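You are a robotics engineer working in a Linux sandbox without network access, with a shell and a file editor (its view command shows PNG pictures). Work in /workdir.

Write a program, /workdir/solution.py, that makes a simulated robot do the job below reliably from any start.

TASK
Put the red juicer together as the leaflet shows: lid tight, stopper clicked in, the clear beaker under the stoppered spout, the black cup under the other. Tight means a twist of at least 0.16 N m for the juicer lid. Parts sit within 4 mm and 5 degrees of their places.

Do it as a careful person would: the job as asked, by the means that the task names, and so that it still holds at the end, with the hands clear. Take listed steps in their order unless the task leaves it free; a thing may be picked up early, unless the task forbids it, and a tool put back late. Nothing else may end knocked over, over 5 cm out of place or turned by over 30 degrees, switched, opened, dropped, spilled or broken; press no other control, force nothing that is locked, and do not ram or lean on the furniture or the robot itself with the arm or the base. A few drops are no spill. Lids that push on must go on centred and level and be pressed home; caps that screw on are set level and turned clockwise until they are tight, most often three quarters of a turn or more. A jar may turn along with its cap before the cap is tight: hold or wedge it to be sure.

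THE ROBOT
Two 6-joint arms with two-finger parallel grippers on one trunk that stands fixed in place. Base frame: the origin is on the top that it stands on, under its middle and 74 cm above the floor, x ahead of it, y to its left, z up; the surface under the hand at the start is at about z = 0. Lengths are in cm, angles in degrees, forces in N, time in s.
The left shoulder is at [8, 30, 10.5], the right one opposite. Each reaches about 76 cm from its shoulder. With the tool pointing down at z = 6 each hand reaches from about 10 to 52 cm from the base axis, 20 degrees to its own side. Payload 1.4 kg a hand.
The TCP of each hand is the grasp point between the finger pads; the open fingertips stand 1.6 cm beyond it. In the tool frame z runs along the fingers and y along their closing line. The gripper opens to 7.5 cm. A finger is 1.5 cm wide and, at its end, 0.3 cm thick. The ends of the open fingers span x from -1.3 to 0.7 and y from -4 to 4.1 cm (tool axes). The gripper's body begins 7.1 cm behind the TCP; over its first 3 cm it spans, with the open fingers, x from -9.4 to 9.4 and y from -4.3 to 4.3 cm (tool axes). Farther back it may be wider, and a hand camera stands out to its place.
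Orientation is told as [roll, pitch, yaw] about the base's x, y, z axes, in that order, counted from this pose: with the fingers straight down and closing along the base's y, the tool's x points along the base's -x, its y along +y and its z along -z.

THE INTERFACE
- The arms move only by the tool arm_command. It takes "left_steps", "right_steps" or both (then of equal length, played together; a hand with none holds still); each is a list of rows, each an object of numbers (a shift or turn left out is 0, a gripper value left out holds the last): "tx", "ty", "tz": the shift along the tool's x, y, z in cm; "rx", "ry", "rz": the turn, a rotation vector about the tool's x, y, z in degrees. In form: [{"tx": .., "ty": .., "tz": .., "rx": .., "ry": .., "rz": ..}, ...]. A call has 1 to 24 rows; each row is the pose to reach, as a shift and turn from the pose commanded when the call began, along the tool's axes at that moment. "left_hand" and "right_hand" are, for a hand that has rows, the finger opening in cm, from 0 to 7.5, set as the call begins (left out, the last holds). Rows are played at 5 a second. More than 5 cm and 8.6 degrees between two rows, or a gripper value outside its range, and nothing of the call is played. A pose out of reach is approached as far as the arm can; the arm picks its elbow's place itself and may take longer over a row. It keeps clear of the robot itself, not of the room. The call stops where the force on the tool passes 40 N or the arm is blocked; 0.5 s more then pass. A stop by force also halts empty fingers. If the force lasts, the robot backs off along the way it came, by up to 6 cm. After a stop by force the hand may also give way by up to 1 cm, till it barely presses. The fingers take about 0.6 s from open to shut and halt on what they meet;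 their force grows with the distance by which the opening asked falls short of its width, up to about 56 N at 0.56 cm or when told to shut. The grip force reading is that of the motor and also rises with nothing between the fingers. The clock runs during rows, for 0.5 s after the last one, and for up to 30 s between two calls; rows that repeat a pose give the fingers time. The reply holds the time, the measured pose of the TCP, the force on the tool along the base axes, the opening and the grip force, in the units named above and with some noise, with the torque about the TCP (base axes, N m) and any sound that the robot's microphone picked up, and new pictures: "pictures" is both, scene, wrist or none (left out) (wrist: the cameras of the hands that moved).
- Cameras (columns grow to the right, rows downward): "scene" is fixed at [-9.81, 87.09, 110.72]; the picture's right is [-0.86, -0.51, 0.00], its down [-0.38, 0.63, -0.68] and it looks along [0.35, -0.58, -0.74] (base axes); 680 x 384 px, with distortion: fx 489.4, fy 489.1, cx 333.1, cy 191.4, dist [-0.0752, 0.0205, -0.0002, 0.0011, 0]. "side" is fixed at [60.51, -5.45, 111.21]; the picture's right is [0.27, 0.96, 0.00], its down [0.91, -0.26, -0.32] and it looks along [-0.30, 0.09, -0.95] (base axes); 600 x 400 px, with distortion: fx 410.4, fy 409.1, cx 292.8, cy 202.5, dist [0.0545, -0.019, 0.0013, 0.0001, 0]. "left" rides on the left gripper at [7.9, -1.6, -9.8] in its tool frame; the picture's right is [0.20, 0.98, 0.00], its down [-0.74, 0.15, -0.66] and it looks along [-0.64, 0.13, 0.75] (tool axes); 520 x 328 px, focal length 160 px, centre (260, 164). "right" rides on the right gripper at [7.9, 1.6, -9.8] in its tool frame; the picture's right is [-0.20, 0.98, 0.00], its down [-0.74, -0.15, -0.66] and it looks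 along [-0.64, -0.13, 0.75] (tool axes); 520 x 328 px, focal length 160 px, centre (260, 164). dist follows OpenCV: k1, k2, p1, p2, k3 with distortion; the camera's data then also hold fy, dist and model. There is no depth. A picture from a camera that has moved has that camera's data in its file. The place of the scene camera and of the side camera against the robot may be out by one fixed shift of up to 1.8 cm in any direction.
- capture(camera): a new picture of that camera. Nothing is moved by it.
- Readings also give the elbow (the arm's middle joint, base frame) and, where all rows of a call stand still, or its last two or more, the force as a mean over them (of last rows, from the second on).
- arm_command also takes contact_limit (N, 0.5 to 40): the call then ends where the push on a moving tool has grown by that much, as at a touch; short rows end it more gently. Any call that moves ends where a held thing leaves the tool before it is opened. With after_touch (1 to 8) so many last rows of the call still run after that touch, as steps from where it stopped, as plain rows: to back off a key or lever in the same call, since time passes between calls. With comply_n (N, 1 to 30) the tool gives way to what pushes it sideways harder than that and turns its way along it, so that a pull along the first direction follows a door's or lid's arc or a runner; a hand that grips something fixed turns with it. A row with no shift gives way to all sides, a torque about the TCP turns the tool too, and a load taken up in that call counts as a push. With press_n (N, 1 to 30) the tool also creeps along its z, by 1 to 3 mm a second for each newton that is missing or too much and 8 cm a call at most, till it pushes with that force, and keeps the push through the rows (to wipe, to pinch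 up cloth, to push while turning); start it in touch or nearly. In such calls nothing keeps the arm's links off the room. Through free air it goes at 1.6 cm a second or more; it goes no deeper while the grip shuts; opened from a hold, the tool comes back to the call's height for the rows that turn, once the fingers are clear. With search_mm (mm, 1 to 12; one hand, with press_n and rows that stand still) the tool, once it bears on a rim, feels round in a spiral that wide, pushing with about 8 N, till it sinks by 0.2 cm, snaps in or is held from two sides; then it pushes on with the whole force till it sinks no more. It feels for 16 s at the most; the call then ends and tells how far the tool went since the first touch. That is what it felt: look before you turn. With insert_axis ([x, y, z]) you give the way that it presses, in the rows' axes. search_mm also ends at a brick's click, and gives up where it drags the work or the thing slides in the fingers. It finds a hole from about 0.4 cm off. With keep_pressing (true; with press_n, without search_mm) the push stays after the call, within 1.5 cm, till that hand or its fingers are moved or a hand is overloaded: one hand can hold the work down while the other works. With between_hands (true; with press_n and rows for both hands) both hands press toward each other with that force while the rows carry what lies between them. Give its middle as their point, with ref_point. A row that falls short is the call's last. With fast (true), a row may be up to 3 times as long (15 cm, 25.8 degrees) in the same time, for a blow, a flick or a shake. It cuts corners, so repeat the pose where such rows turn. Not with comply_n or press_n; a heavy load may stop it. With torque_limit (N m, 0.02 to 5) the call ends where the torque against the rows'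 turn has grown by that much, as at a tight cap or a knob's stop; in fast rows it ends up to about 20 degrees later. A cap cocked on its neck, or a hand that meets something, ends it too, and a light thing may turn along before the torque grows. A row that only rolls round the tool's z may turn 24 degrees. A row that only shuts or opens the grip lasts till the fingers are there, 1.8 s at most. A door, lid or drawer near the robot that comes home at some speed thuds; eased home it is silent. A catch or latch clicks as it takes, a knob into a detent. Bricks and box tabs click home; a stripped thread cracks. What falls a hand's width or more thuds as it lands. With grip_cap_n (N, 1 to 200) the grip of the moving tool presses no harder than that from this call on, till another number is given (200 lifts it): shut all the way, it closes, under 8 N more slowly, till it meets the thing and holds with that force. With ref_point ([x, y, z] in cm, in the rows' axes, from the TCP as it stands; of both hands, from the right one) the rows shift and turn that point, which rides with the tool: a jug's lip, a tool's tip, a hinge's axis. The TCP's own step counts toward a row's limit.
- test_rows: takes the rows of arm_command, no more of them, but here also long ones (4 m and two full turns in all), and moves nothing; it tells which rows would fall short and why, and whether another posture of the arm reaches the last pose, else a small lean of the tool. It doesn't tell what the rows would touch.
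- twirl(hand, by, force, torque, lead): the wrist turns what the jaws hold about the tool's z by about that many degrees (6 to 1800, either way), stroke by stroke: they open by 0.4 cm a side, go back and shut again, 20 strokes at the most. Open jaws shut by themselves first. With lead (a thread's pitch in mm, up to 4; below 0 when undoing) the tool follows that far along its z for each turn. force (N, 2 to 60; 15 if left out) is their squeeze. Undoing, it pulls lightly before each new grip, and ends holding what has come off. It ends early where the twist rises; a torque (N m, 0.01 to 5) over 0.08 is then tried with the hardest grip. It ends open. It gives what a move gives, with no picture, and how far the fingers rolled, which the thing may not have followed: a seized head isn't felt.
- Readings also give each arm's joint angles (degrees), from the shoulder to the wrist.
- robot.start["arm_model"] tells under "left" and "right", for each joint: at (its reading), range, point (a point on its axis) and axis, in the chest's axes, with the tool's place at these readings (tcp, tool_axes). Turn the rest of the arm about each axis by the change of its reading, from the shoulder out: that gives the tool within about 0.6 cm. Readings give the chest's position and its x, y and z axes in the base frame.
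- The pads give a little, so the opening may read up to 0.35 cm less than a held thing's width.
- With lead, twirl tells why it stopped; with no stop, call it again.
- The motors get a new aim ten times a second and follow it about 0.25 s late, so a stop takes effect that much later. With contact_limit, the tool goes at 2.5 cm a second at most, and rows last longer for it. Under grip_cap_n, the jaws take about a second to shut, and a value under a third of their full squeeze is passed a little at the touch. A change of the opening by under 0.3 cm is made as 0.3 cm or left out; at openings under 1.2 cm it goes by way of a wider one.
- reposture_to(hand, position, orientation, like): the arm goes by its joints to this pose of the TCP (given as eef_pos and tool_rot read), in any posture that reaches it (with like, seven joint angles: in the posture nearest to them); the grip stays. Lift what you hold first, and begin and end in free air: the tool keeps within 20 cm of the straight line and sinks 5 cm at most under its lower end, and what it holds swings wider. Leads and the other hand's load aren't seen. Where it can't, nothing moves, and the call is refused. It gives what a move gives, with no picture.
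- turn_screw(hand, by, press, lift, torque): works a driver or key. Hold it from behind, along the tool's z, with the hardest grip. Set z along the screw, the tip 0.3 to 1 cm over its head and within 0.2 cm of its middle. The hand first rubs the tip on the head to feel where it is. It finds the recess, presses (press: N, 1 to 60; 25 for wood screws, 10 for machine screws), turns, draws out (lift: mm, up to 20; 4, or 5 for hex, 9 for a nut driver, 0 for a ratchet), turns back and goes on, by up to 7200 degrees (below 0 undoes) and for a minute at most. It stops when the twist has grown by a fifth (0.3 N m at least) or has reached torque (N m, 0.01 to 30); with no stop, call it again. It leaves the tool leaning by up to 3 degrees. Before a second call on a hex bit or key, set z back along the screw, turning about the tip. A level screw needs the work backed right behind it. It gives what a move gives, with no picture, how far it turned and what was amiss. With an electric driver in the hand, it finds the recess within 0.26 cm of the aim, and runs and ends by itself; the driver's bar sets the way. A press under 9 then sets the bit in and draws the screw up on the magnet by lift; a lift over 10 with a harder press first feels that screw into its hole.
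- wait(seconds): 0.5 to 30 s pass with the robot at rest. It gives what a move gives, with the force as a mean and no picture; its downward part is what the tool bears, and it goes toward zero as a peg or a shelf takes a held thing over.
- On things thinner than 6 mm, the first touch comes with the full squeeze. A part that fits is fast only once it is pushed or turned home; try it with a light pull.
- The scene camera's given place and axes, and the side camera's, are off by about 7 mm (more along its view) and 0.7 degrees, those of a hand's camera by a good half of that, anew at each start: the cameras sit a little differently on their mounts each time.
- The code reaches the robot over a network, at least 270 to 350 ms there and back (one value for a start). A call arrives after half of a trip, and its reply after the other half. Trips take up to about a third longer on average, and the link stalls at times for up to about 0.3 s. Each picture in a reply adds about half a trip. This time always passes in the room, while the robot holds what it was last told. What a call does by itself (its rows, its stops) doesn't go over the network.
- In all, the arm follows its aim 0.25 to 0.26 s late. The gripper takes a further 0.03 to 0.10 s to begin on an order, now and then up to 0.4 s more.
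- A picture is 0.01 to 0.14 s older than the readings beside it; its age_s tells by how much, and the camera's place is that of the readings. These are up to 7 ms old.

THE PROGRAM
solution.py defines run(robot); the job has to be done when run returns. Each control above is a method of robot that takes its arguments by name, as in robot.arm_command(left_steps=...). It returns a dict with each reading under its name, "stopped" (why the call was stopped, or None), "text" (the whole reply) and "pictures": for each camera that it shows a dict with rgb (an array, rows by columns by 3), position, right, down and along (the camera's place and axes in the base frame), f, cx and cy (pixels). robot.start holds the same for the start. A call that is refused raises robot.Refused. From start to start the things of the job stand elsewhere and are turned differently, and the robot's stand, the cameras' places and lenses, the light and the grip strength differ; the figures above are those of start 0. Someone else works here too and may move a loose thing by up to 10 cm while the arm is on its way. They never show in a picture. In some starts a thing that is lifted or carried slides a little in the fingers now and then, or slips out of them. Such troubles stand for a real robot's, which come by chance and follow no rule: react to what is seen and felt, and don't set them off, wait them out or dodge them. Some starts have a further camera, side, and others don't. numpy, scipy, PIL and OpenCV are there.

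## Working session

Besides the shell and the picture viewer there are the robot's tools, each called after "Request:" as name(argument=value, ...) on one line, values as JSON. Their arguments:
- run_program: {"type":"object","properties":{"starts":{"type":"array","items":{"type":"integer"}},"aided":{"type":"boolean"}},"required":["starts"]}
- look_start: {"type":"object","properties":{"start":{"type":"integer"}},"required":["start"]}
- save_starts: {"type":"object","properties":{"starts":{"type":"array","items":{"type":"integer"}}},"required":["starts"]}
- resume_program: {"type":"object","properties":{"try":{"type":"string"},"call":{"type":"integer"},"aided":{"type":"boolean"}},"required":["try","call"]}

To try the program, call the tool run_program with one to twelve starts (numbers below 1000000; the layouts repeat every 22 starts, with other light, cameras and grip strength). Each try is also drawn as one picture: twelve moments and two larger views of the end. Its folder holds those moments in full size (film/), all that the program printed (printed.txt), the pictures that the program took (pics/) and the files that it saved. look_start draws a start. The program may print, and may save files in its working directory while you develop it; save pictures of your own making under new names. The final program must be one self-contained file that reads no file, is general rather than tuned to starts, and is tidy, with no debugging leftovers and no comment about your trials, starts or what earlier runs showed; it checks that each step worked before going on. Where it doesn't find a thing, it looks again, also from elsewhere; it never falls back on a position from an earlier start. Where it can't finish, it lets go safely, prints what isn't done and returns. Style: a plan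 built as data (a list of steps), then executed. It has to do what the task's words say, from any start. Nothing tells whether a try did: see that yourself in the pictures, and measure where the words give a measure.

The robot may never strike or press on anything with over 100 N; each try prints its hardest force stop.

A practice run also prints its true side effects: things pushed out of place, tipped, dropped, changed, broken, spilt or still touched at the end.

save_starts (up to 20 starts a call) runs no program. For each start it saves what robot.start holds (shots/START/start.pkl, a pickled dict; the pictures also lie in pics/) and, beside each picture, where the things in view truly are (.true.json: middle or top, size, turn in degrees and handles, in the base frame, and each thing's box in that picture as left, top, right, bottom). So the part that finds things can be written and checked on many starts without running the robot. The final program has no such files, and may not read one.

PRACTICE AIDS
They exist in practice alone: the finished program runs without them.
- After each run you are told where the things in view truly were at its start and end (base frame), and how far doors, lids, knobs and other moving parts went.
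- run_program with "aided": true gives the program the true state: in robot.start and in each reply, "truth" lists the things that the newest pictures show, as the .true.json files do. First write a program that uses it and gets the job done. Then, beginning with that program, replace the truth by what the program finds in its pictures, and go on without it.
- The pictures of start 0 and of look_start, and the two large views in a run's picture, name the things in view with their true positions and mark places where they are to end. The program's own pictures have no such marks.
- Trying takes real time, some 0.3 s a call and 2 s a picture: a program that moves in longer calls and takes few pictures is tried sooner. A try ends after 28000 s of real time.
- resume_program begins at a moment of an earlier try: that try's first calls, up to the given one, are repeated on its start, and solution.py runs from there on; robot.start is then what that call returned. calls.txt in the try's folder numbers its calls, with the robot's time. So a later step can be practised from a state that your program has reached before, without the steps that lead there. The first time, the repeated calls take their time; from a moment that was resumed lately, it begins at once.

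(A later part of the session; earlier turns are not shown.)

Request:
run_program(starts=[67,69,72,75,77,78,70,74], aided=true)

```text
start 67: the program ran to its end; ended at 1473 s after 734 calls; force stops 0; side effects: none; picture: runs/029_start67/film.png
truly, at the start (base frame, cm): juicer base middle [37.2, 3.6, 9.0], turned 34.0 degrees; juicer drum middle [43.3, 32.7, 3.8], turned -87.0 degrees; wiper frame middle [20.9, 35.2, 2.5], turned 166.0 degrees; juicer strainer middle [20.2, 4.1, 3.2], turned 50.0 degrees; auger middle [28.6, 21.3, 3.7], turned -33.0 degrees; hopper middle [23.2, -22.7, 2.6], turned -22.0 degrees; pusher middle [21.6, -6.2, 4.5], turned 7.0 degrees; juice beaker middle [17.3, 18.1, 5.3], turned -75.0 degrees; pulp cup middle [38.8, -32.8, 5.3], turned -71.0 degrees; juicer lid middle [46.1, -18.0, 3.8], turned 20.0 degrees; spout stopper middle [43.4, -41.4, 1.3], turned -41.0 degrees; beet shot bottle middle [37.0, -46.5, 4.1], turned -121.0 degrees; berry shot bottle middle [45.5, -47.0, 4.1], turned -80.0 degrees; carrot shot bottle middle [28.5, -46.0, 4.1], turned -84.0 degrees; leaflet middle [61.9, 34.0, 13.3], turned -90.0 degrees; melon shot bottle middle [43.0, -54.2, 4.1], turned -113.0 degrees
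truly, at the end (base frame, cm): juicer base middle [36.8, 4.4, 9.0], turned 20.0 degrees; juicer drum middle [36.7, 4.0, 16.3], turned 20.0 degrees; wiper frame middle [37.4, 2.9, 15.6], turned -160.0 degrees; juicer strainer middle [37.3, 3.0, 16.3], turned 33.0 degrees; auger middle [37.3, 3.1, 16.8], turned -40.0 degrees; hopper middle [37.4, 3.1, 26.9], turned -24.0 degrees; pusher middle [37.4, 3.2, 25.8], turned -3.0 degrees; juice beaker middle [27.2, -0.7, 5.3], turned -120.0 degrees; pulp cup middle [47.5, 6.8, 5.3], turned -34.0 degrees; juicer lid middle [37.3, 3.1, 22.5], turned 123.0 degrees; spout stopper middle [28.7, -0.1, 16.2], turned 68.0 degrees; carrot shot bottle middle [28.5, -46.0, 4.1], turned -84.0 degrees; ginger shot bottle middle [26.0, -53.5, 4.1], turned -125.0 degrees; coconut shot bottle middle [34.0, -54.0, 4.1], turned -117.0 degrees; beet shot bottle middle [37.0, -46.5, 4.1], turned -121.0 degrees; kale shot bottle middle [26.0, -62.0, 4.1], turned -88.0 degrees
done

start 69: the program ran to its end; ended at 1026 s after 487 calls; force stops 0; side effects: none; picture: runs/029_start69/film.png
truly, at the start (base frame, cm): juicer base middle [39.0, 24.1, 9.0], turned 179.0 degrees; juicer drum middle [42.2, 50.3, 3.8], turned -88.0 degrees; wiper frame middle [25.2, 69.8, 2.5], turned 169.0 degrees; juicer strainer middle [24.6, 47.1, 3.2], turned 107.0 degrees; auger middle [22.9, 22.3, 3.7], turned 48.0 degrees; hopper middle [37.5, 5.7, 2.6], turned -129.0 degrees; pusher middle [18.4, 7.7, 4.5], turned -158.0 degrees; juice beaker middle [12.9, 48.8, 5.3], turned -94.0 degrees; pulp cup middle [42.7, -8.6, 5.3], turned 112.0 degrees; juicer lid middle [56.3, 13.3, 3.8], turned -180.0 degrees; spout stopper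 middle [25.1, -4.2, 1.3], turned -30.0 degrees; beet shot bottle middle [37.0, -26.5, 4.1], turned -121.0 degrees; melon shot bottle middle [43.0, -34.2, 4.1], turned -113.0 degrees; berry shot bottle middle [45.5, -27.0, 4.1], turned -80.0 degrees; coconut shot bottle middle [34.0, -34.0, 4.1], turned -117.0 degrees; carrot shot bottle middle [28.5, -26.0, 4.1], turned -84.0 degrees
truly, at the end (base frame, cm): juicer base middle [34.2, 28.3, 9.0], turned 78.0 degrees; juicer drum middle [34.3, 28.1, 16.3], turned 78.0 degrees; wiper frame middle [35.5, 28.2, 15.6], turned 77.0 degrees; juicer strainer middle [35.6, 28.2, 16.3], turned 45.0 degrees; auger middle [35.5, 28.1, 16.8], turned 14.0 degrees; hopper middle [35.5, 28.1, 26.9], turned -81.0 degrees; pusher middle [35.6, 28.1, 25.8], turned -61.0 degrees; juice beaker middle [33.1, 17.4, 5.3], turned 163.0 degrees; pulp cup middle [37.8, 38.6, 5.3], turned 111.0 degrees; juicer lid middle [35.5, 28.1, 22.5], turned -73.0 degrees; spout stopper middle [33.6, 19.1, 16.2], turned 26.0 degrees; kale shot bottle middle [26.0, -42.0, 4.1], turned -88.0 degrees; ginger shot bottle middle [26.0, -33.5, 4.1], turned -125.0 degrees; coconut shot bottle middle [34.0, -34.0, 4.1], turned -117.0 degrees; week rack middle [41.0, -52.0, 1.5], turned -90.0 degrees; carrot shot bottle middle [28.5, -26.0, 4.1], turned -84.0 degrees
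done

start 72: the program ran to its end; ended at 367 s after 151 calls; force stops 0; side effects: none; picture: runs/029_start72/film.png
truly, at the start (base frame, cm): juicer base middle [43.2, -0.2, 9.0], turned -10.0 degrees; juicer drum middle [40.6, 25.9, 3.8], turned -90.0 degrees; wiper frame middle [22.6, 29.7, 2.5], turned -128.0 degrees; juicer strainer middle [28.5, 1.9, 3.2], turned -91.0 degrees; auger middle [27.8, -9.1, 3.7], turned -116.0 degrees; hopper middle [28.6, -23.4, 2.6], turned -104.0 degrees; pusher middle [14.5, 6.5, 4.5], turned -27.0 degrees; juice beaker middle [26.2, 14.6, 5.3], turned -118.0 degrees; pulp cup middle [41.0, -41.2, 5.3], turned 83.0 degrees; juicer lid middle [53.5, -24.3, 3.8], turned -145.0 degrees; spout stopper middle [14.0, -13.5, 1.3], turned 111.0 degrees; leaflet middle [61.9, 24.0, 13.3], turned -90.0 degrees; beet shot bottle middle [37.0, -56.5, 4.1], turned -121.0 degrees; berry shot bottle middle [45.5, -57.0, 4.1], turned -80.0 degrees; carrot shot bottle middle [28.5, -56.0, 4.1], turned -84.0 degrees; pineapple ring middle [33.6, 62.9, 1.7], turned 111.0 degrees
truly, at the end (base frame, cm): juicer base middle [43.2, -0.2, 9.0], turned -10.0 degrees; juicer drum middle [43.0, -0.4, 16.3], turned -10.0 degrees; wiper frame middle [43.1, -1.5, 15.6], turned 170.0 degrees; juicer strainer middle [43.2, -1.4, 16.3], turned -83.0 degrees; auger middle [34.4, -17.1, 2.9], turned 34.0 degrees; hopper middle [28.5, -23.4, 2.6], turned -104.0 degrees; pusher middle [14.5, 6.5, 4.5], turned -27.0 degrees; juice beaker middle [26.2, 14.6, 5.3], turned -118.0 degrees; pulp cup middle [41.0, -41.2, 5.3], turned 83.0 degrees; juicer lid middle [53.5, -24.3, 3.8], turned -145.0 degrees; spout stopper middle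 [14.0, -13.5, 1.3], turned 111.0 degrees; carrot shot bottle middle [28.5, -56.0, 4.1], turned -84.0 degrees; beet shot bottle middle [37.0, -56.5, 4.1], turned -121.0 degrees; ginger shot bottle middle [26.0, -63.5, 4.1], turned -125.0 degrees; coconut shot bottle middle [34.0, -64.0, 4.1], turned -117.0 degrees; orange slice middle [25.2, 62.9, 1.7], turned -90.0 degrees
GAVE UP at 5 put the auger in

start 75: the program ran to its end; ended at 889 s after 467 calls; force stops 0; side effects: none; picture: runs/029_start75/film.png
truly, at the start (base frame, cm): juicer base middle [40.7, 22.2, 9.0], turned -93.0 degrees; juicer drum middle [42.0, 46.8, 3.8], turned -93.0 degrees; wiper frame middle [13.3, 48.4, 2.5], turned 145.0 degrees; juicer strainer middle [26.6, 17.9, 3.2], turned -93.0 degrees; auger middle [15.2, 12.2, 3.7], turned -6.0 degrees; hopper middle [14.2, -4.7, 2.6], turned -49.0 degrees; pusher middle [31.0, -1.5, 4.5], turned -144.0 degrees; juice beaker middle [24.1, 31.6, 5.3], turned -83.0 degrees; pulp cup middle [24.1, -18.5, 5.3], turned -9.0 degrees; juicer lid middle [53.4, 0.3, 3.8], turned 178.0 degrees; spout stopper middle [26.4, 7.2, 1.3], turned -10.0 degrees; beet shot bottle middle [37.0, -36.5, 4.1], turned -121.0 degrees; berry shot bottle middle [45.5, -37.0, 4.1], turned -80.0 degrees; carrot shot bottle middle [28.5, -36.0, 4.1], turned -84.0 degrees; melon shot bottle middle [43.0, -44.2, 4.1], turned -113.0 degrees; coconut shot bottle middle [34.0, -44.0, 4.1], turned -117.0 degrees
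truly, at the end (base frame, cm): juicer base middle [40.7, 22.2, 9.0], turned -93.0 degrees; juicer drum middle [40.3, 22.6, 16.3], turned -94.0 degrees; wiper frame middle [39.2, 22.6, 15.6], turned 85.0 degrees; juicer strainer middle [39.3, 22.5, 16.3], turned -145.0 degrees; auger middle [39.2, 22.3, 16.8], turned -31.0 degrees; hopper middle [39.3, 22.4, 26.9], turned 35.0 degrees; pusher middle [39.3, 22.4, 25.8], turned -69.0 degrees; juice beaker middle [39.7, 33.1, 5.3], turned -62.0 degrees; pulp cup middle [38.7, 11.5, 5.3], turned 96.0 degrees; juicer lid middle [39.2, 22.4, 22.5], turned -85.0 degrees; spout stopper middle [39.9, 31.6, 16.2], turned -64.0 degrees; kale shot bottle middle [26.0, -52.0, 4.1], turned -88.0 degrees; ginger shot bottle middle [26.0, -43.5, 4.1], turned -125.0 degrees; coconut shot bottle middle [34.0, -44.0, 4.1], turned -117.0 degrees; carrot shot bottle middle [28.5, -36.0, 4.1], turned -84.0 degrees; beet shot bottle middle [37.0, -36.5, 4.1], turned -121.0 degrees
done

start 77: the program ran to its end; ended at 1053 s after 540 calls; force stops 0; side effects: none; picture: runs/029_start77/film.png
truly, at the start (base frame, cm): juicer base middle [41.4, 34.0, 9.0], turned -90.0 degrees; juicer drum middle [35.6, 63.8, 3.8], turned 164.0 degrees; wiper frame middle [8.5, 51.9, 2.5], turned 15.0 degrees; juicer strainer middle [21.7, 28.4, 3.2], turned -166.0 degrees; auger middle [26.8, 15.8, 3.7], turned 0.0 degrees; hopper middle [34.1, -4.7, 2.6], turned 90.0 degrees; pusher middle [36.2, 46.2, 4.5], turned -62.0 degrees; juice beaker middle [27.4, 43.2, 5.3], turned 94.0 degrees; pulp cup middle [47.2, -3.0, 5.3], turned 56.0 degrees; juicer lid middle [43.2, 14.3, 3.8], turned 138.0 degrees; spout stopper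 middle [11.4, 17.4, 1.3], turned 178.0 degrees; melon shot bottle middle [43.0, -24.2, 4.1], turned -113.0 degrees; coconut shot bottle middle [34.0, -24.0, 4.1], turned -117.0 degrees; beet shot bottle middle [37.0, -16.5, 4.1], turned -121.0 degrees; berry shot bottle middle [45.5, -17.0, 4.1], turned -80.0 degrees; kale shot bottle middle [26.0, -32.0, 4.1], turned -88.0 degrees
truly, at the end (base frame, cm): juicer base middle [41.4, 34.0, 9.0], turned -91.0 degrees; juicer drum middle [41.2, 34.3, 16.3], turned -91.0 degrees; wiper frame middle [40.0, 34.0, 15.6], turned -92.0 degrees; juicer strainer middle [39.9, 34.0, 16.3], turned 161.0 degrees; auger middle [40.0, 34.0, 16.8], turned -31.0 degrees; hopper middle [40.1, 34.0, 26.9], turned 130.0 degrees; pusher middle [40.1, 34.0, 25.8], turned -7.0 degrees; juice beaker middle [40.4, 44.8, 5.3], turned 81.0 degrees; pulp cup middle [39.8, 23.2, 5.3], turned 126.0 degrees; juicer lid middle [40.1, 34.0, 22.5], turned -128.0 degrees; spout stopper middle [40.3, 43.2, 16.2], turned 132.0 degrees; kale shot bottle middle [26.0, -32.0, 4.1], turned -88.0 degrees; week rack middle [41.0, -42.0, 1.5], turned -90.0 degrees; ginger shot bottle middle [26.0, -23.5, 4.1], turned -125.0 degrees; coconut shot bottle middle [34.0, -24.0, 4.1], turned -117.0 degrees; melon shot bottle middle [43.0, -24.2, 4.1], turned -113.0 degrees
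done

start 78: the program ran to its end; ended at 1091 s after 575 calls; force stops 0; side effects: none; picture: runs/029_start78/film.png
truly, at the start (base frame, cm): juicer base middle [38.7, 14.6, 9.0], turned -83.0 degrees; juicer drum middle [40.5, 42.4, 3.8], turned -99.0 degrees; wiper frame middle [18.8, 52.2, 2.5], turned 108.0 degrees; juicer strainer middle [16.8, 19.1, 3.2], turned -31.0 degrees; auger middle [15.2, 5.9, 3.7], turned -152.0 degrees; hopper middle [26.2, -18.1, 2.6], turned -103.0 degrees; pusher middle [27.6, -3.6, 4.5], turned 8.0 degrees; juice beaker middle [24.6, 35.9, 5.3], turned -133.0 degrees; pulp cup middle [42.6, -24.6, 5.3], turned -93.0 degrees; juicer lid middle [52.7, -6.0, 3.8], turned 37.0 degrees; spout stopper middle [15.6, -21.8, 1.3], turned 100.0 degrees; beet shot bottle middle [37.0, -36.5, 4.1], turned -121.0 degrees; berry shot bottle middle [45.5, -37.0, 4.1], turned -80.0 degrees; carrot shot bottle middle [28.5, -36.0, 4.1], turned -84.0 degrees; melon shot bottle middle [43.0, -44.2, 4.1], turned -113.0 degrees; coconut shot bottle middle [34.0, -44.0, 4.1], turned -117.0 degrees
truly, at the end (base frame, cm): juicer base middle [38.7, 14.6, 9.0], turned -83.0 degrees; juicer drum middle [38.3, 14.9, 16.3], turned -84.0 degrees; wiper frame middle [37.3, 14.4, 15.6], turned 97.0 degrees; juicer strainer middle [37.3, 14.5, 16.3], turned -67.0 degrees; auger middle [37.3, 14.4, 16.8], turned -144.0 degrees; hopper middle [37.2, 14.5, 26.9], turned -69.0 degrees; pusher middle [37.3, 14.5, 25.8], turned 54.0 degrees; juice beaker middle [36.1, 25.3, 5.3], turned -81.0 degrees; pulp cup middle [38.4, 3.8, 5.3], turned -100.0 degrees; juicer lid middle [37.2, 14.5, 22.5], turned 93.0 degrees; spout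 stopper middle [36.2, 23.7, 16.2], turned 178.0 degrees; kale shot bottle middle [26.0, -52.0, 4.1], turned -88.0 degrees; ginger shot bottle middle [26.0, -43.5, 4.1], turned -125.0 degrees; coconut shot bottle middle [34.0, -44.0, 4.1], turned -117.0 degrees; carrot shot bottle middle [28.5, -36.0, 4.1], turned -84.0 degrees; beet shot bottle middle [37.0, -36.5, 4.1], turned -121.0 degrees
done

start 70: the program ran to its end; ended at 960 s after 472 calls; force stops 0; side effects: none; picture: runs/029_start70/film.png
truly, at the start (base frame, cm): juicer base middle [50.0, -1.0, 9.0], turned 176.0 degrees; juicer drum middle [40.6, 24.7, 3.8], turned -94.0 degrees; wiper frame middle [22.3, 38.7, 2.5], turned 115.0 degrees; juicer strainer middle [30.5, 6.3, 3.2], turned -63.0 degrees; auger middle [28.8, -8.1, 3.7], turned 76.0 degrees; hopper middle [24.4, -24.6, 2.6], turned -83.0 degrees; pusher middle [11.1, -0.1, 4.5], turned -7.0 degrees; juice beaker middle [20.9, 21.2, 5.3], turned 115.0 degrees; pulp cup middle [36.6, -37.5, 5.3], turned -178.0 degrees; juicer lid middle [51.6, -22.2, 3.8], turned -40.0 degrees; spout stopper middle [16.9, -2.1, 1.3], turned -95.0 degrees; beet shot bottle middle [37.0, -46.5, 4.1], turned -121.0 degrees; berry shot bottle middle [45.5, -47.0, 4.1], turned -80.0 degrees; carrot shot bottle middle [28.5, -46.0, 4.1], turned -84.0 degrees; leaflet middle [61.9, 34.0, 13.3], turned -90.0 degrees; melon shot bottle middle [43.0, -54.2, 4.1], turned -113.0 degrees
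truly, at the end (base frame, cm): juicer base middle [43.5, 0.0, 9.0], turned 100.0 degrees; juicer drum middle [44.0, -0.2, 16.3], turned 100.0 degrees; wiper frame middle [45.1, 0.1, 15.6], turned 100.0 degrees; juicer strainer middle [45.1, 0.2, 16.3], turned -81.0 degrees; auger middle [44.9, 0.2, 16.8], turned 99.0 degrees; hopper middle [45.1, 0.2, 26.9], turned -66.0 degrees; pusher middle [45.1, 0.2, 25.8], turned 63.0 degrees; juice beaker middle [46.9, -10.3, 5.3], turned 76.0 degrees; pulp cup middle [43.1, 10.9, 5.3], turned -148.0 degrees; juicer lid middle [45.0, 0.2, 22.5], turned 32.0 degrees; spout stopper middle [46.7, -8.8, 16.2], turned -134.0 degrees; carrot shot bottle middle [28.5, -46.0, 4.1], turned -84.0 degrees; ginger shot bottle middle [26.0, -53.5, 4.1], turned -125.0 degrees; coconut shot bottle middle [34.0, -54.0, 4.1], turned -117.0 degrees; beet shot bottle middle [37.0, -46.5, 4.1], turned -121.0 degrees; kale shot bottle middle [26.0, -62.0, 4.1], turned -88.0 degrees
done

start 74: the program ran to its end; ended at 1070 s after 501 calls; force stops 0; side effects: none; picture: runs/029_start74/film.png
truly, at the start (base frame, cm): juicer base middle [43.7, -6.1, 9.0], turned -95.0 degrees; juicer drum middle [42.5, 20.5, 3.8], turned -82.0 degrees; wiper frame middle [23.7, 28.0, 2.5], turned 114.0 degrees; juicer strainer middle [15.9, -6.3, 3.2], turned -140.0 degrees; auger middle [28.7, -4.9, 3.7], turned -14.0 degrees; hopper middle [23.2, -39.1, 2.6], turned 72.0 degrees; pusher middle [42.2, -19.3, 4.5], turned -129.0 degrees; juice beaker middle [24.7, 6.4, 5.3], turned -107.0 degrees; pulp cup middle [27.2, -17.2, 5.3], turned -90.0 degrees; juicer lid middle [55.6, -36.5, 3.8], turned -175.0 degrees; spout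 stopper middle [36.7, -27.0, 1.3], turned 33.0 degrees; leaflet middle [61.9, 24.0, 13.3], turned -90.0 degrees; beet shot bottle middle [37.0, -56.5, 4.1], turned -121.0 degrees; berry shot bottle middle [45.5, -57.0, 4.1], turned -80.0 degrees; carrot shot bottle middle [28.5, -56.0, 4.1], turned -84.0 degrees; pineapple ring middle [33.6, 62.9, 1.7], turned 111.0 degrees
truly, at the end (base frame, cm): juicer base middle [43.7, -6.1, 9.0], turned -95.0 degrees; juicer drum middle [43.4, -5.8, 16.3], turned -96.0 degrees; wiper frame middle [42.3, -5.9, 15.6], turned 82.0 degrees; juicer strainer middle [42.4, -5.9, 16.3], turned -120.0 degrees; auger middle [42.3, -6.0, 16.8], turned -35.0 degrees; hopper middle [42.3, -5.9, 26.9], turned 61.0 degrees; pusher middle [42.2, -5.9, 25.8], turned -144.0 degrees; juice beaker middle [43.3, 4.8, 5.3], turned -151.0 degrees; pulp cup middle [41.3, -16.6, 5.3], turned -100.0 degrees; juicer lid middle [42.3, -5.9, 22.5], turned -92.0 degrees; spout stopper middle [43.2, 3.3, 16.2], turned -93.0 degrees; carrot shot bottle middle [28.5, -56.0, 4.1], turned -84.0 degrees; beet shot bottle middle [37.0, -56.5, 4.1], turned -121.0 degrees; ginger shot bottle middle [26.0, -63.5, 4.1], turned -125.0 degrees; orange slice middle [25.2, 62.9, 1.7], turned -90.0 degrees; kiwi slice middle [16.8, 62.9, 1.7], turned 178.0 degrees
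done
```

```bash
cd /workdir && cat > tools/ov.sh <<'EOF'
#!/bin/bash
# ov.sh RUNPREFIX : overview of a batch
for d in /workdir/runs/$1_start*; do echo "== ${d##*start} $(grep -c ' nudge' $d/dev.txt) nudges $(grep -c ' feel' $d/dev.txt) feels"; grep -E "^(Could|FINAL|END|Traceback)|best_course [^s]|aside|nopath|locate|NOTE.*(thud|crack)" $d/dev.txt | cut -c1-${W:-170}; done
EOF
chmod +x tools/ov.sh; tools/ov.sh 029; tools/py /tmp/nu.py 029; sed -n '/STEP 5/,$p' runs/029_start72/dev.txt | cut -c1-200 | head -50
```

```text
== 67 2 nudges 6 feels
  best_course -15(0 0) base (36.9 2.7) 34 cpu20
  locate #160 auger
Could not screw the lid tight: the fingers did not close on the lid.
Could not screw the lid tight: the lid does not get tight.
 aside #522 cup
  locate #591 beaker
Could not stand the beaker under the stoppered spout: the beaker has been moved.
FINAL dru0.00 wip0.19 str0.06 aug0.05 lid0.21 hop0.10 pus0.14 sto0.09 bea0.09 cup0.08
END done call 734 sim1471 real2762 cpu107 MB266
== 69 1 nudges 2 feels
  best_course -105(0 0) base (39.6 25.3) 180 cpu32
  best_course -30(0 0) base (37.6 27.7) 108 cpu39
FINAL dru0.21 wip0.13 str0.21 aug0.09 lid0.22 hop0.00 pus0.10 sto0.12 bea0.26 cup0.06
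END done call 487 sim1023 real1803 cpu136 MB313
== 70 2 nudges 4 feels
  best_course -75(-5 0) base (50.5 0.1) 176 cpu39
FINAL dru0.13 wip0.13 str0.07 aug0.13 lid0.20 hop0.10 pus0.10 sto0.10 bea0.15 cup0.07
END done call 472 sim958 real1692 cpu97 MB302
== 72 0 nudges 1 feels
  NOTE #130 heard thud
Could not put the auger in: the right hand lost the auger.
  locate #132 auger
  locate #140 auger
  nopath #141
Could not put the auger in: the left hand has no free way.
  locate #144 auger
  nopath #145
Could not put the auger in: the left hand has no free way.
  locate #148 auger
  nopath #149
Could not put the auger in: the left hand has no free way.
FINAL dru0.13 wip0.06 str0.20 !!aug(-5.8 -16.8 -15.1)y0 t80 !!lid(14.3 -20.6 -19.0)y0 t0 !!hop(20.0 -15.1 -5.5)y0 t0 !!pus(14.3 -47.6 -2.5)y0 t0 !!sto(-17.3 -16.8 -14.9)y
END GAVE UP at 5 put the auger in call 151 sim351 real581 cpu78 MB302
== 74 2 nudges 9 feels
  locate #119 auger
Could not stand the beaker under the stoppered spout: the left hand lost the beaker.
  locate #370 beaker
FINAL dru0.06 wip0.02 str0.11 aug0.09 lid0.20 hop0.00 pus0.10 sto0.09 bea0.08 cup0.14
END done call 501 sim1068 real2196 cpu80 MB257
== 75 4 nudges 1 feels
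FINAL dru0.19 wip0.15 str0.12 aug0.15 lid0.21 hop0.10 pus0.10 sto0.09 bea0.14 cup0.01
END done call 467 sim886 real1503 cpu86 MB342
== 77 3 nudges 4 feels
FINAL dru0.15 wip0.14 str0.22 aug0.14 lid0.22 hop0.00 pus0.00 sto0.12 bea0.24 cup0.03
END done call 540 sim1051 real1942 cpu86 MB326
== 78 5 nudges 2 feels
  locate #273 stopper
  locate #354 beaker
Could not stand the beaker under the stoppered spout: the beaker does not show where it was set down.
FINAL dru0.14 wip0.17 str0.08 aug0.17 lid0.21 hop0.00 pus0.10 sto0.10 bea0.21 cup0.22
END done call 575 sim1089 real1888 cpu92 MB305
beaker 18 mean [ 0.   -0.08  0.01 -0.07 -0.02] sd [0.26 0.15 0.26 0.2  0.12]
cup 1 mean [-0.01  0.08 -0.07  0.08  0.09] sd [0. 0. 0. 0. 0.]
4 [ 0.02  0.01 -0.56 -0.49 -0.28] 0.12
5 [-0.01 -0.   -0.04 -0.45 -0.76] 0.12
6 [ 0.01  0.01 -0.51 -0.52 -0.69] 0.17
7 [-0.04 -0.   -0.03 -0.22 -0.57] 0.19
STEP 5 fit auger call 120 sim261 real420 cpu29
  L20 #121 bas87 dru78 bea89 wip46 lid92 hop93 str71 pus91 cup100 aug94 sto100
 transfer #121 auger right tilt60 from (28 -9 0) to drum
  L21 #123 bas82 dru87 hop81 bea52 aug100 wip72 str77
  L22 #125 bas75 dru89 aug96 hop67 wip83 lid85 str80 cup97
  squeeze #127 auger 2.09
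  L23 #129 bas77 dru95 aug96 hop63 wip61 lid85 str98 cup97 | aug true(-13.8 -10.5 2.2) t2 err(0.1 -0.1 0.1) t2
  STOP #130 stopped in row 7 (right hand): the held thing left the tool; the commanded pose is now the measured one
  NOTE #130 heard thud
Could not put the auger in: the right hand lost the auger.
 let_go #130
  locate #132 auger
  L24 #136 bas78 dru84 bea13 pus100 wip59 str65 hop85 aug1
  L25 #136 
  find #136 auger True (34.2 -16.2)
  L26 #137 bas85 dru76 wip48 lid90 hop90 str73 pus100 cup100 aug78 sto100
 transfer #137 auger right tilt60 from (34 -16 0) to drum
  L27 #140 bas80 dru93 hop79 wip79 aug7 lid76 str79 cup100
  locate #140 auger
  escape #141 1
  escape #141 3
  nopath #141
Could not put the auger in: the left hand has no free way.
 let_go #141
  L28 #142 bas90 dru79 bea91 wip53 lid89 hop91 str73 pus91 cup100 aug77 sto100
 transfer #142 auger right tilt60 from (34 -16 0) to drum
  L29 #144 bas79 dru90 hop77 wip78 aug4 lid76 str84 cup99
  locate #144 auger
  escape #145 1
  escape #145 3
  nopath #145
Could not put the auger in: the left hand has no free way.
 let_go #145
  L30 #146 bas89 dru80 bea87 wip53 lid89 hop90 str73 pus91 cup100 aug75 sto100
 transfer #146 auger right tilt60 from (34 -16 0) to drum
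  L31 #148 bas80 dru90 hop78 wip76 aug19 lid78 str73 cup98
  locate #148 auger
  escape #149 1
  escape #149 3
  nopath #149
Could not put the auger in: the left hand has no free way.
 let_go #149
FINAL dru0.13 wip0.06 str0.20 !!aug(-5.8 -16.8 -15.1)y0 t80 !!lid(14.3 -20.6 -19.0)y0 t0 !!hop(20.0 -15.1 -5.5)y0 t0 !!pus(14.3 -47.6 -2.5)y0 t0 !!sto(-17.3 -16.8 -14.9)y0 t0 !!bea(-8.5 13.1 0.0)y0 t0
END GAVE UP at 5 put the auger in call 151 sim351 real581 cpu78 MB302
```

```bash
cd /workdir && grep -l "left the tool" runs/*/dev.txt | while read f; do echo "== $f"; grep -B2 -A3 "left the tool" $f | grep -v "^  L" | cut -c1-130; done; sed -n '/STEP 7/,/STEP 8/p' runs/029_start67/dev.txt | cut -c1-150 | head -70
```

```text
== runs/012_start0/dev.txt
  in hand [-0.08  0.01 -0.04  0.23  0.37 -0.08] 5.53
  STOP 163 stopped in row 5 (right hand): the held thing left the tool; the commanded pose is now the measured one
Traceback (most recent call last):
  File "/workdir/tools/harness.py", line 57, in go
    c.picture=None;pickle.dump(c,open('ck%d.pkl'%k,'wb'));print('STEP',k,f.__name__,a,'call',R.n,'t%.0f cpu%.0f'%(time.time()-t0,t
--
  File "/workdir/src/cell.py", line 107, in travel
    raise Failure(f"the {hand.side} hand was stopped on its way ({stopped})")
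planning.Failure: the right hand was stopped on its way (stopped in row 5 (right hand): the held thing left the tool; the commande
== runs/020_start1/dev.txt
  squeeze #323 lid 5.54
  STOP #324 stopped in row 9 (left hand): the torque grew by the amount asked; the commanded pose is now the measured one
  STOP #328 stopped in row 2 (left hand): the held thing left the tool; the commanded pose is now the measured one
Could not screw the lid tight: the left hand lost the grip.
 let_go #328
  stroke #330 left tilt65 -90.0
== runs/020_start4/dev.txt
Could not set the hopper on: the hopper does not go down.
 let_go #283
  STOP #285 stopped in row 18 (left hand): the held thing left the tool; the commanded pose is now the measured one
Could not let go: the left hand lost the hopper.
 let_go #285
  locate #287 hopper
== runs/021_start1/dev.txt
  NOTE #180 left hand out of reach, approached as far as the arm can row 2 (row 2: joint 4 at its end (1 is at the shoulder); shor
  NOTE #181 left hand out of reach, approached as far as the arm can row 1 (row 1: joint 4 at its end (1 is at the shoulder); shor
  STOP #182 stopped in row 2 (left hand): the held thing left the tool; the commanded pose is now the measured one
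  NOTE #182 left hand out of reach, approached as far as the arm can row 2 (row 2: joint 4 at its end (1 is at the shoulder); shor
Could not put the auger in: the left hand lost the auger.
 let_go #182
== runs/021_start12/dev.txt
   find_key #149 h1.03
  lower #151 h0.57 floor-1.2 off (0.26 0.09) F (-1 1 4)
  STOP #164 stopped in row 3 (left hand): the held thing left the tool; the commanded pose is now the measured one
Could not put the auger in: the left hand lost the auger.
 let_go #164
  NOTE #166 left hand out of reach, approached as far as the arm can row 2 (row 2: joint 4 at its end (1 is at the shoulder); shor
== runs/021_start4/dev.txt
  lower #342 h1.22 floor-1.2 off (0.10 -0.13) F (1 -1 3)
  NOTE #355 left hand out of reach, approached as far as the arm can row 2 (row 2: joint 4 at its end (1 is at the shoulder); shor
  STOP #356 stopped in row 2 (left hand): the held thing left the tool; the commanded pose is now the measured one
  NOTE #356 left hand out of reach, approached as far as the arm can row 1 (row 1: joint 4 at its end (1 is at the shoulder); shor
Could not put the auger in: the left hand lost the auger.
 let_go #356
== runs/022_start4/dev.txt
  squeeze #273 hopper 0.17
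  STOP #277 stopped in row 5 (left hand): the held thing left the tool; the commanded pose is now the measured one
Could not set the hopper on: the left hand lost the hopper.
 let_go #277
  locate #279 hopper
== runs/022_start8/dev.txt
  escape #36 4
  escape #36 3
  STOP #37 stopped in row 6 (right hand): the held thing left the tool; the commanded pose is now the measured one
Could not set the drum on the base: the right hand lost the drum.
 let_go #37
  locate #39 drum
== runs/026_start46/dev.txt
  lower #203 h1.13 floor-1.2 off (0.10 -0.17) F (2 0 2)
  STOP #206 stopped in row 3 (left hand): the held thing left the tool; the commanded pose is now the measured one
  lower #212 h-0.43 floor-1.2 off (0.25 -0.16) F (1 -1 2)
   let_sink #212 h-0.43
--
  wind_up #344 0.52
  squeeze #348 lid 5.69
  STOP #350 stopped in row 2 (left hand): the held thing left the tool; the commanded pose is now the measured one
Could not screw the lid tight: the left hand lost the grip.
 let_go #350
  reach #352 lid left tilt75
== runs/026_start58/dev.txt
  squeeze #172 lid 5.71
  STOP #176 stopped in row 7 (left hand): the held thing left the tool; the commanded pose is now the measured one
  NOTE #176 heard thud
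Could not set the lid on: the left hand lost the lid.
 let_go #176
--
  escape #524 3
  escape #524 4
  STOP #526 stopped in row 23 (left hand): the held thing left the tool; the commanded pose is now the measured one
Could not stand the cup under the other spout: the left hand lost the cup.
 let_go #526
  locate #528 cup
== runs/029_start72/dev.txt
  squeeze #127 auger 2.09
  STOP #130 stopped in row 7 (right hand): the held thing left the tool; the commanded pose is now the measured one
  NOTE #130 heard thud
Could not put the auger in: the right hand lost the auger.
 let_go #130
== runs/029_start74/dev.txt
  escape #367 2
  escape #367 5
  STOP #368 stopped in row 10 (left hand): the held thing left the tool; the commanded pose is now the measured one
Could not stand the beaker under the stoppered spout: the left hand lost the beaker.
 let_go #368
  locate #370 beaker
STEP 7 tighten_lid call 233 sim512 real929 cpu52
  reach #233 lid left tilt60
  L41 #236 lid73 str90
  L42 #238 dru19 bas60 lid70 wip25 str80
  squeeze #242 lid 5.7
  squeeze #247 lid 5.59
  squeeze #252 lid 5.7
  squeeze #257 lid 5.59
  STOP #258 stopped in row 10 (left hand): the torque grew by the amount asked; the commanded pose is now the measured one
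  wind_up #261 0.64
Could not screw the lid tight: the fingers did not close on the lid.
 let_go #265
  reach #267 lid right tilt65
  L43 #270 lid49 str78
  L44 #272 dru61 lid51 bas43 str68 aug9
  squeeze #275 lid 5.74
  STOP #276 stopped in row 2 (right hand): the torque grew by the amount asked; the commanded pose is now the measured one
  wind_up #281 0.56
  squeeze #285 lid 5.7
  wind_up #291 0.76
  squeeze #296 lid 5.74
  wind_up #302 0.58
  squeeze #306 lid 5.74
  wind_up #312 0.63
  squeeze #317 lid 5.74
  wind_up #324 0.67
  squeeze #328 lid 5.74
  wind_up #334 0.58
  squeeze #338 lid 5.74
  wind_up #343 0.51
  squeeze #347 lid 5.74
  wind_up #353 0.56
  squeeze #357 lid 5.74
  wind_up #363 0.58
  squeeze #367 lid 5.74
  wind_up #372 0.58
  squeeze #376 lid 5.74
  wind_up #381 0.55
  squeeze #385 lid 5.74
  wind_up #391 0.56
  squeeze #395 lid 5.7
  wind_up #401 0.56
  squeeze #405 lid 5.74
  wind_up #410 0.52
  squeeze #414 lid 5.74
  wind_up #419 0.5
  squeeze #424 lid 5.74
  wind_up #430 0.6
Could not screw the lid tight: the lid does not get tight.
 let_go #434
  reach #436 lid left tilt65
  L45 #439 dru74 lid71 str82
  L46 #441 bas21 lid62 wip25 str90 aug37
  squeeze #446 lid 5.62
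  STOP #447 stopped in row 2 (left hand): the torque grew by the amount asked; the commanded pose is now the measured one
  wind_up #454 0.53
  squeeze #458 lid 5.7
  wind_up #459 0.62
  L47 #463 dru81 lid73 str76
STEP 8 fit hopper call 463 sim910 real1777 cpu60
```

```bash
cd /workdir && cat /tmp/l.py; tools/py /tmp/l.py 029_start67 242 306 190
```

```text
from bk import *
run,a,b=sys.argv[1],int(sys.argv[2]),int(sys.argv[3])
L=pickle.load(open(f'runs/{run}/log.pkl','rb'))
for n,name,kw,r in L:
    if a<=n<=b:
        t=[x for x in r.get('truth') or [] if x['name']=='juicer base']
        if name=='arm_command':
            s='left' if 'left_steps' in kw else 'right'
            if len(sys.argv)>4 and r[s+'_grip_width']>float(sys.argv[4]): continue
            R=read_pose(r,s);row=kw[s+'_steps'][-1]
            print(n,s[0],len(kw[s+'_steps']),'cmd',fm(R[:3,:3]@[row[k] for k in('tx','ty','tz')],1),'at',fm(R[:3,3],1),fm(r[s+'_tool_rot']),'F',fm(r[s+'_force']),'Mz%.1f'%r[s+'_moment'][2],'w%.1f'%r[s+'_grip_width'],r['stopped'] or '')
        elif t and len(sys.argv)<5: print(n,kw['camera'],t[0]['centre'],t[0]['yaw'],t[0]['tilt'])
242 l 2 cmd (0.0 0.0 0.0) at (36.4 2.3 26.8) (-8 -62 6) F (1 -1 0) Mz0.0 w5.7 
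243 l 16 cmd (0.6 -0.5 0.2) at (37.0 2.7 26.9) (11 -64 -88) F (-2 -0 -0) Mz0.1 w5.7 
244 l 2 cmd (0.0 0.0 0.0) at (36.9 2.7 26.9) (11 -64 -88) F (-1 1 0) Mz-0.0 w7.5 
245 l 16 cmd (0.3 -0.7 -0.3) at (36.5 2.5 26.5) (-6 -62 4) F (0 3 -3) Mz-0.0 w7.5 
246 l 1 cmd (-0.1 -0.2 0.0) at (36.4 2.2 26.5) (-7 -62 5) F (-1 4 -3) Mz-0.1 w7.5 
247 l 2 cmd (0.0 0.0 0.0) at (36.4 2.2 26.5) (-7 -62 6) F (-0 1 -1) Mz0.0 w5.6 
248 l 16 cmd (0.7 -0.5 0.4) at (36.9 2.7 26.7) (11 -63 -89) F (-1 -0 -1) Mz0.1 w5.6 
249 l 2 cmd (0.0 0.0 0.0) at (37.0 2.8 26.7) (12 -63 -89) F (-0 0 -0) Mz0.0 w7.5 
250 l 16 cmd (0.4 -0.7 -0.1) at (36.3 2.3 26.7) (-7 -62 5) F (-0 3 -3) Mz-0.1 w7.5 
251 l 1 cmd (0.0 -0.0 -0.1) at (36.4 2.2 26.6) (-6 -62 5) F (-2 1 -1) Mz0.0 w7.5 
252 l 2 cmd (0.0 0.0 0.0) at (36.3 2.2 26.6) (-6 -62 5) F (1 0 1) Mz-0.1 w5.7 
253 l 16 cmd (0.7 -0.5 0.3) at (36.9 2.7 26.8) (12 -64 -89) F (-3 -0 -2) Mz0.1 w5.7 
254 l 2 cmd (0.0 0.0 0.0) at (37.0 2.7 26.7) (11 -63 -89) F (1 -0 0) Mz-0.0 w7.5 
255 l 16 cmd (0.3 -0.7 -0.1) at (36.4 2.4 26.4) (-6 -62 5) F (-1 2 -3) Mz-0.0 w7.5 
256 l 1 cmd (-0.0 -0.2 0.1) at (36.4 2.2 26.5) (-6 -62 5) F (0 2 -1) Mz-0.0 w7.5 
257 l 2 cmd (0.0 0.0 0.0) at (36.5 2.2 26.6) (-6 -62 5) F (1 1 -0) Mz0.0 w5.6 
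258 l 16 cmd (0.7 0.1 0.3) at (36.7 2.4 27.2) (1 -65 -42) F (0 -1 -1) Mz0.0 w5.5 stopped in row 10 (left hand): the torque grew by the amount asked; the commanded pose is now the measured one
259 l 2 cmd (0.0 0.0 0.0) at (36.7 2.5 27.2) (0 -65 -43) F (-2 -2 2) Mz0.4 w5.5 
260 l 2 cmd (0.0 0.0 0.0) at (36.6 2.6 27.2) (0 -66 -46) F (-3 -1 -2) Mz0.5 w5.5 
261 l 2 cmd (0.0 0.0 0.0) at (36.7 2.5 27.2) (-1 -66 -47) F (-2 -1 -0) Mz0.6 w5.5 
262 l 2 cmd (0.0 0.0 0.0) at (36.7 2.5 27.2) (1 -66 -50) F (-0 1 -0) Mz0.1 w7.5 
263 l 10 cmd (-0.1 -0.5 -0.6) at (36.3 2.3 26.5) (-6 -62 4) F (-0 2 -2) Mz-0.1 w7.5 
264 l 1 cmd (0.1 -0.0 0.0) at (36.4 2.2 26.6) (-6 -62 4) F (0 0 -1) Mz-0.0 w7.5 
265 l 2 cmd (0.0 0.0 0.0) at (36.8 2.3 27.2) (-8 -63 7) F (-0 -0 -2) Mz0.2 w4.9 
266 l 2 cmd (0.0 0.0 0.0) at (36.5 2.2 27.0) (-7 -63 6) F (0 0 -1) Mz-0.0 w6.4 
267 l 9 cmd (-4.2 0.0 8.4) at (32.1 2.2 34.8) (-7 -62 6) F (1 3 -4) Mz-0.0 w6.4 
268 l 15 cmd (-37.7 30.4 -3.7) at (26.1 49.8 27.2) (6 -67 38) F (1 0 0) Mz0.0 w6.4 
269 r 21 cmd (-43.2 -25.6 4.9) at (37.6 -1.6 33.6) (-9 -66 99) F (-4 -0 -4) Mz-0.0 w7.4 
271 r 7 cmd (-0.6 5.0 -4.9) at (37.1 3.7 28.5) (-8 -67 99) F (-4 -2 -2) Mz-0.1 w7.4 
273 r 5 cmd (-0.2 -0.1 -2.9) at (36.9 3.6 25.7) (-9 -68 99) F (1 -0 1) Mz0.0 w7.4 
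274 r 1 cmd (0.0 -0.1 -0.1) at (37.0 3.6 25.5) (-9 -68 99) F (1 1 -0) Mz0.0 w7.4 
275 r 2 cmd (0.0 0.0 0.0) at (37.0 3.5 25.4) (-10 -68 100) F (0 -0 -0) Mz-0.0 w5.7 
276 r 16 cmd (-0.4 0.3 0.2) at (37.1 3.6 25.4) (-10 -68 98) F (2 2 0) Mz-0.1 w5.7 stopped in row 2 (right hand): the torque grew by the amount asked; the commanded pose is now the measured one
277 r 2 cmd (0.0 0.0 0.0) at (36.9 3.7 25.5) (-10 -68 96) F (1 2 -0) Mz0.1 w5.7 
278 r 2 cmd (0.0 0.0 0.0) at (36.9 3.8 25.5) (-10 -68 94) F (1 1 1) Mz0.2 w5.6 
279 r 2 cmd (0.0 0.0 0.0) at (37.0 3.9 25.5) (-11 -68 92) F (2 1 -0) Mz0.3 w5.6 
280 r 2 cmd (0.0 0.0 0.0) at (37.0 3.9 25.6) (-12 -68 90) F (3 1 -0) Mz0.5 w5.6 
281 r 2 cmd (0.0 0.0 0.0) at (36.9 3.9 25.6) (-12 -68 87) F (4 0 0) Mz0.6 w5.6 
282 r 2 cmd (0.0 0.0 0.0) at (36.9 3.8 25.4) (-11 -68 85) F (1 -0 0) Mz0.0 w7.5 
283 r 3 cmd (0.2 -0.2 0.1) at (36.8 3.6 25.7) (-9 -66 98) F (1 0 0) Mz-0.0 w7.5 
284 r 1 cmd (0.2 0.1 -0.2) at (37.0 3.5 25.6) (-9 -66 99) F (0 0 1) Mz-0.0 w7.5 
285 r 2 cmd (0.0 0.0 0.0) at (37.0 3.5 25.6) (-9 -67 99) F (-1 0 0) Mz-0.0 w5.7 
286 r 2 cmd (0.0 0.0 0.0) at (36.9 3.5 25.7) (-9 -67 98) F (2 -1 2) Mz0.5 w5.7 
287 r 2 cmd (0.0 0.0 0.0) at (36.9 3.4 25.7) (-9 -67 95) F (-1 -2 0) Mz0.4 w5.7 
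288 r 2 cmd (0.0 0.0 0.0) at (36.9 3.3 25.7) (-9 -67 92) F (-0 -4 2) Mz0.3 w5.7 
289 r 2 cmd (0.0 0.0 -0.0) at (36.8 3.2 25.8) (-8 -66 87) F (0 -2 2) Mz0.1 w5.6 
290 r 2 cmd (0.0 0.0 0.0) at (36.9 3.3 25.8) (-8 -67 85) F (1 -2 3) Mz0.4 w5.5 
291 r 2 cmd (0.0 0.0 0.0) at (36.8 3.5 25.8) (-10 -67 84) F (2 -2 1) Mz0.8 w5.6 
292 r 2 cmd (0.0 0.0 0.0) at (37.1 3.3 25.5) (-9 -67 82) F (2 -1 0) Mz0.1 w7.5 
293 r 4 cmd (-0.2 0.2 0.0) at (36.9 3.9 25.6) (-8 -66 97) F (3 1 3) Mz-0.0 w7.5 
294 r 1 cmd (0.2 -0.3 0.0) at (37.1 3.5 25.6) (-9 -67 99) F (-1 -1 -1) Mz-0.0 w7.5 
295 r 1 cmd (-0.1 0.1 -0.1) at (37.0 3.6 25.5) (-8 -66 98) F (-1 0 -1) Mz0.0 w7.5 
296 r 2 cmd (0.0 0.0 0.0) at (37.0 3.6 25.5) (-9 -67 99) F (1 0 0) Mz0.0 w5.7 
297 r 2 cmd (-0.0 0.0 -0.0) at (37.0 3.8 25.5) (-9 -67 98) F (3 1 0) Mz0.4 w5.7 
298 r 2 cmd (-0.0 0.0 -0.0) at (37.0 3.9 25.6) (-9 -67 95) F (2 -0 0) Mz0.2 w5.7 
299 r 2 cmd (-0.0 0.0 -0.0) at (37.0 3.9 25.6) (-10 -67 92) F (2 2 1) Mz0.1 w5.6 
300 r 2 cmd (-0.0 0.0 -0.0) at (37.1 3.9 25.6) (-10 -67 90) F (4 1 2) Mz0.2 w5.6 
301 r 2 cmd (-0.0 0.0 -0.0) at (36.9 4.0 25.7) (-11 -67 88) F (4 1 3) Mz0.5 w5.6 
302 r 2 cmd (-0.0 0.0 -0.0) at (37.0 4.0 25.7) (-11 -67 85) F (3 1 1) Mz0.6 w5.5 
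303 r 2 cmd (0.0 0.0 0.0) at (37.1 3.8 25.5) (-10 -67 83) F (0 -1 -0) Mz0.1 w7.5 
304 r 4 cmd (-0.0 -0.2 0.0) at (37.0 3.5 25.5) (-8 -66 96) F (-3 -0 -1) Mz-0.0 w7.5 
305 r 1 cmd (0.1 0.1 0.0) at (36.9 3.6 25.6) (-9 -67 99) F (-1 -1 -1) Mz-0.0 w7.5 
306 r 2 cmd (0.0 0.0 0.0) at (37.0 3.6 25.6) (-9 -66 99) F (-1 -0 1) Mz0.0 w5.7 
```

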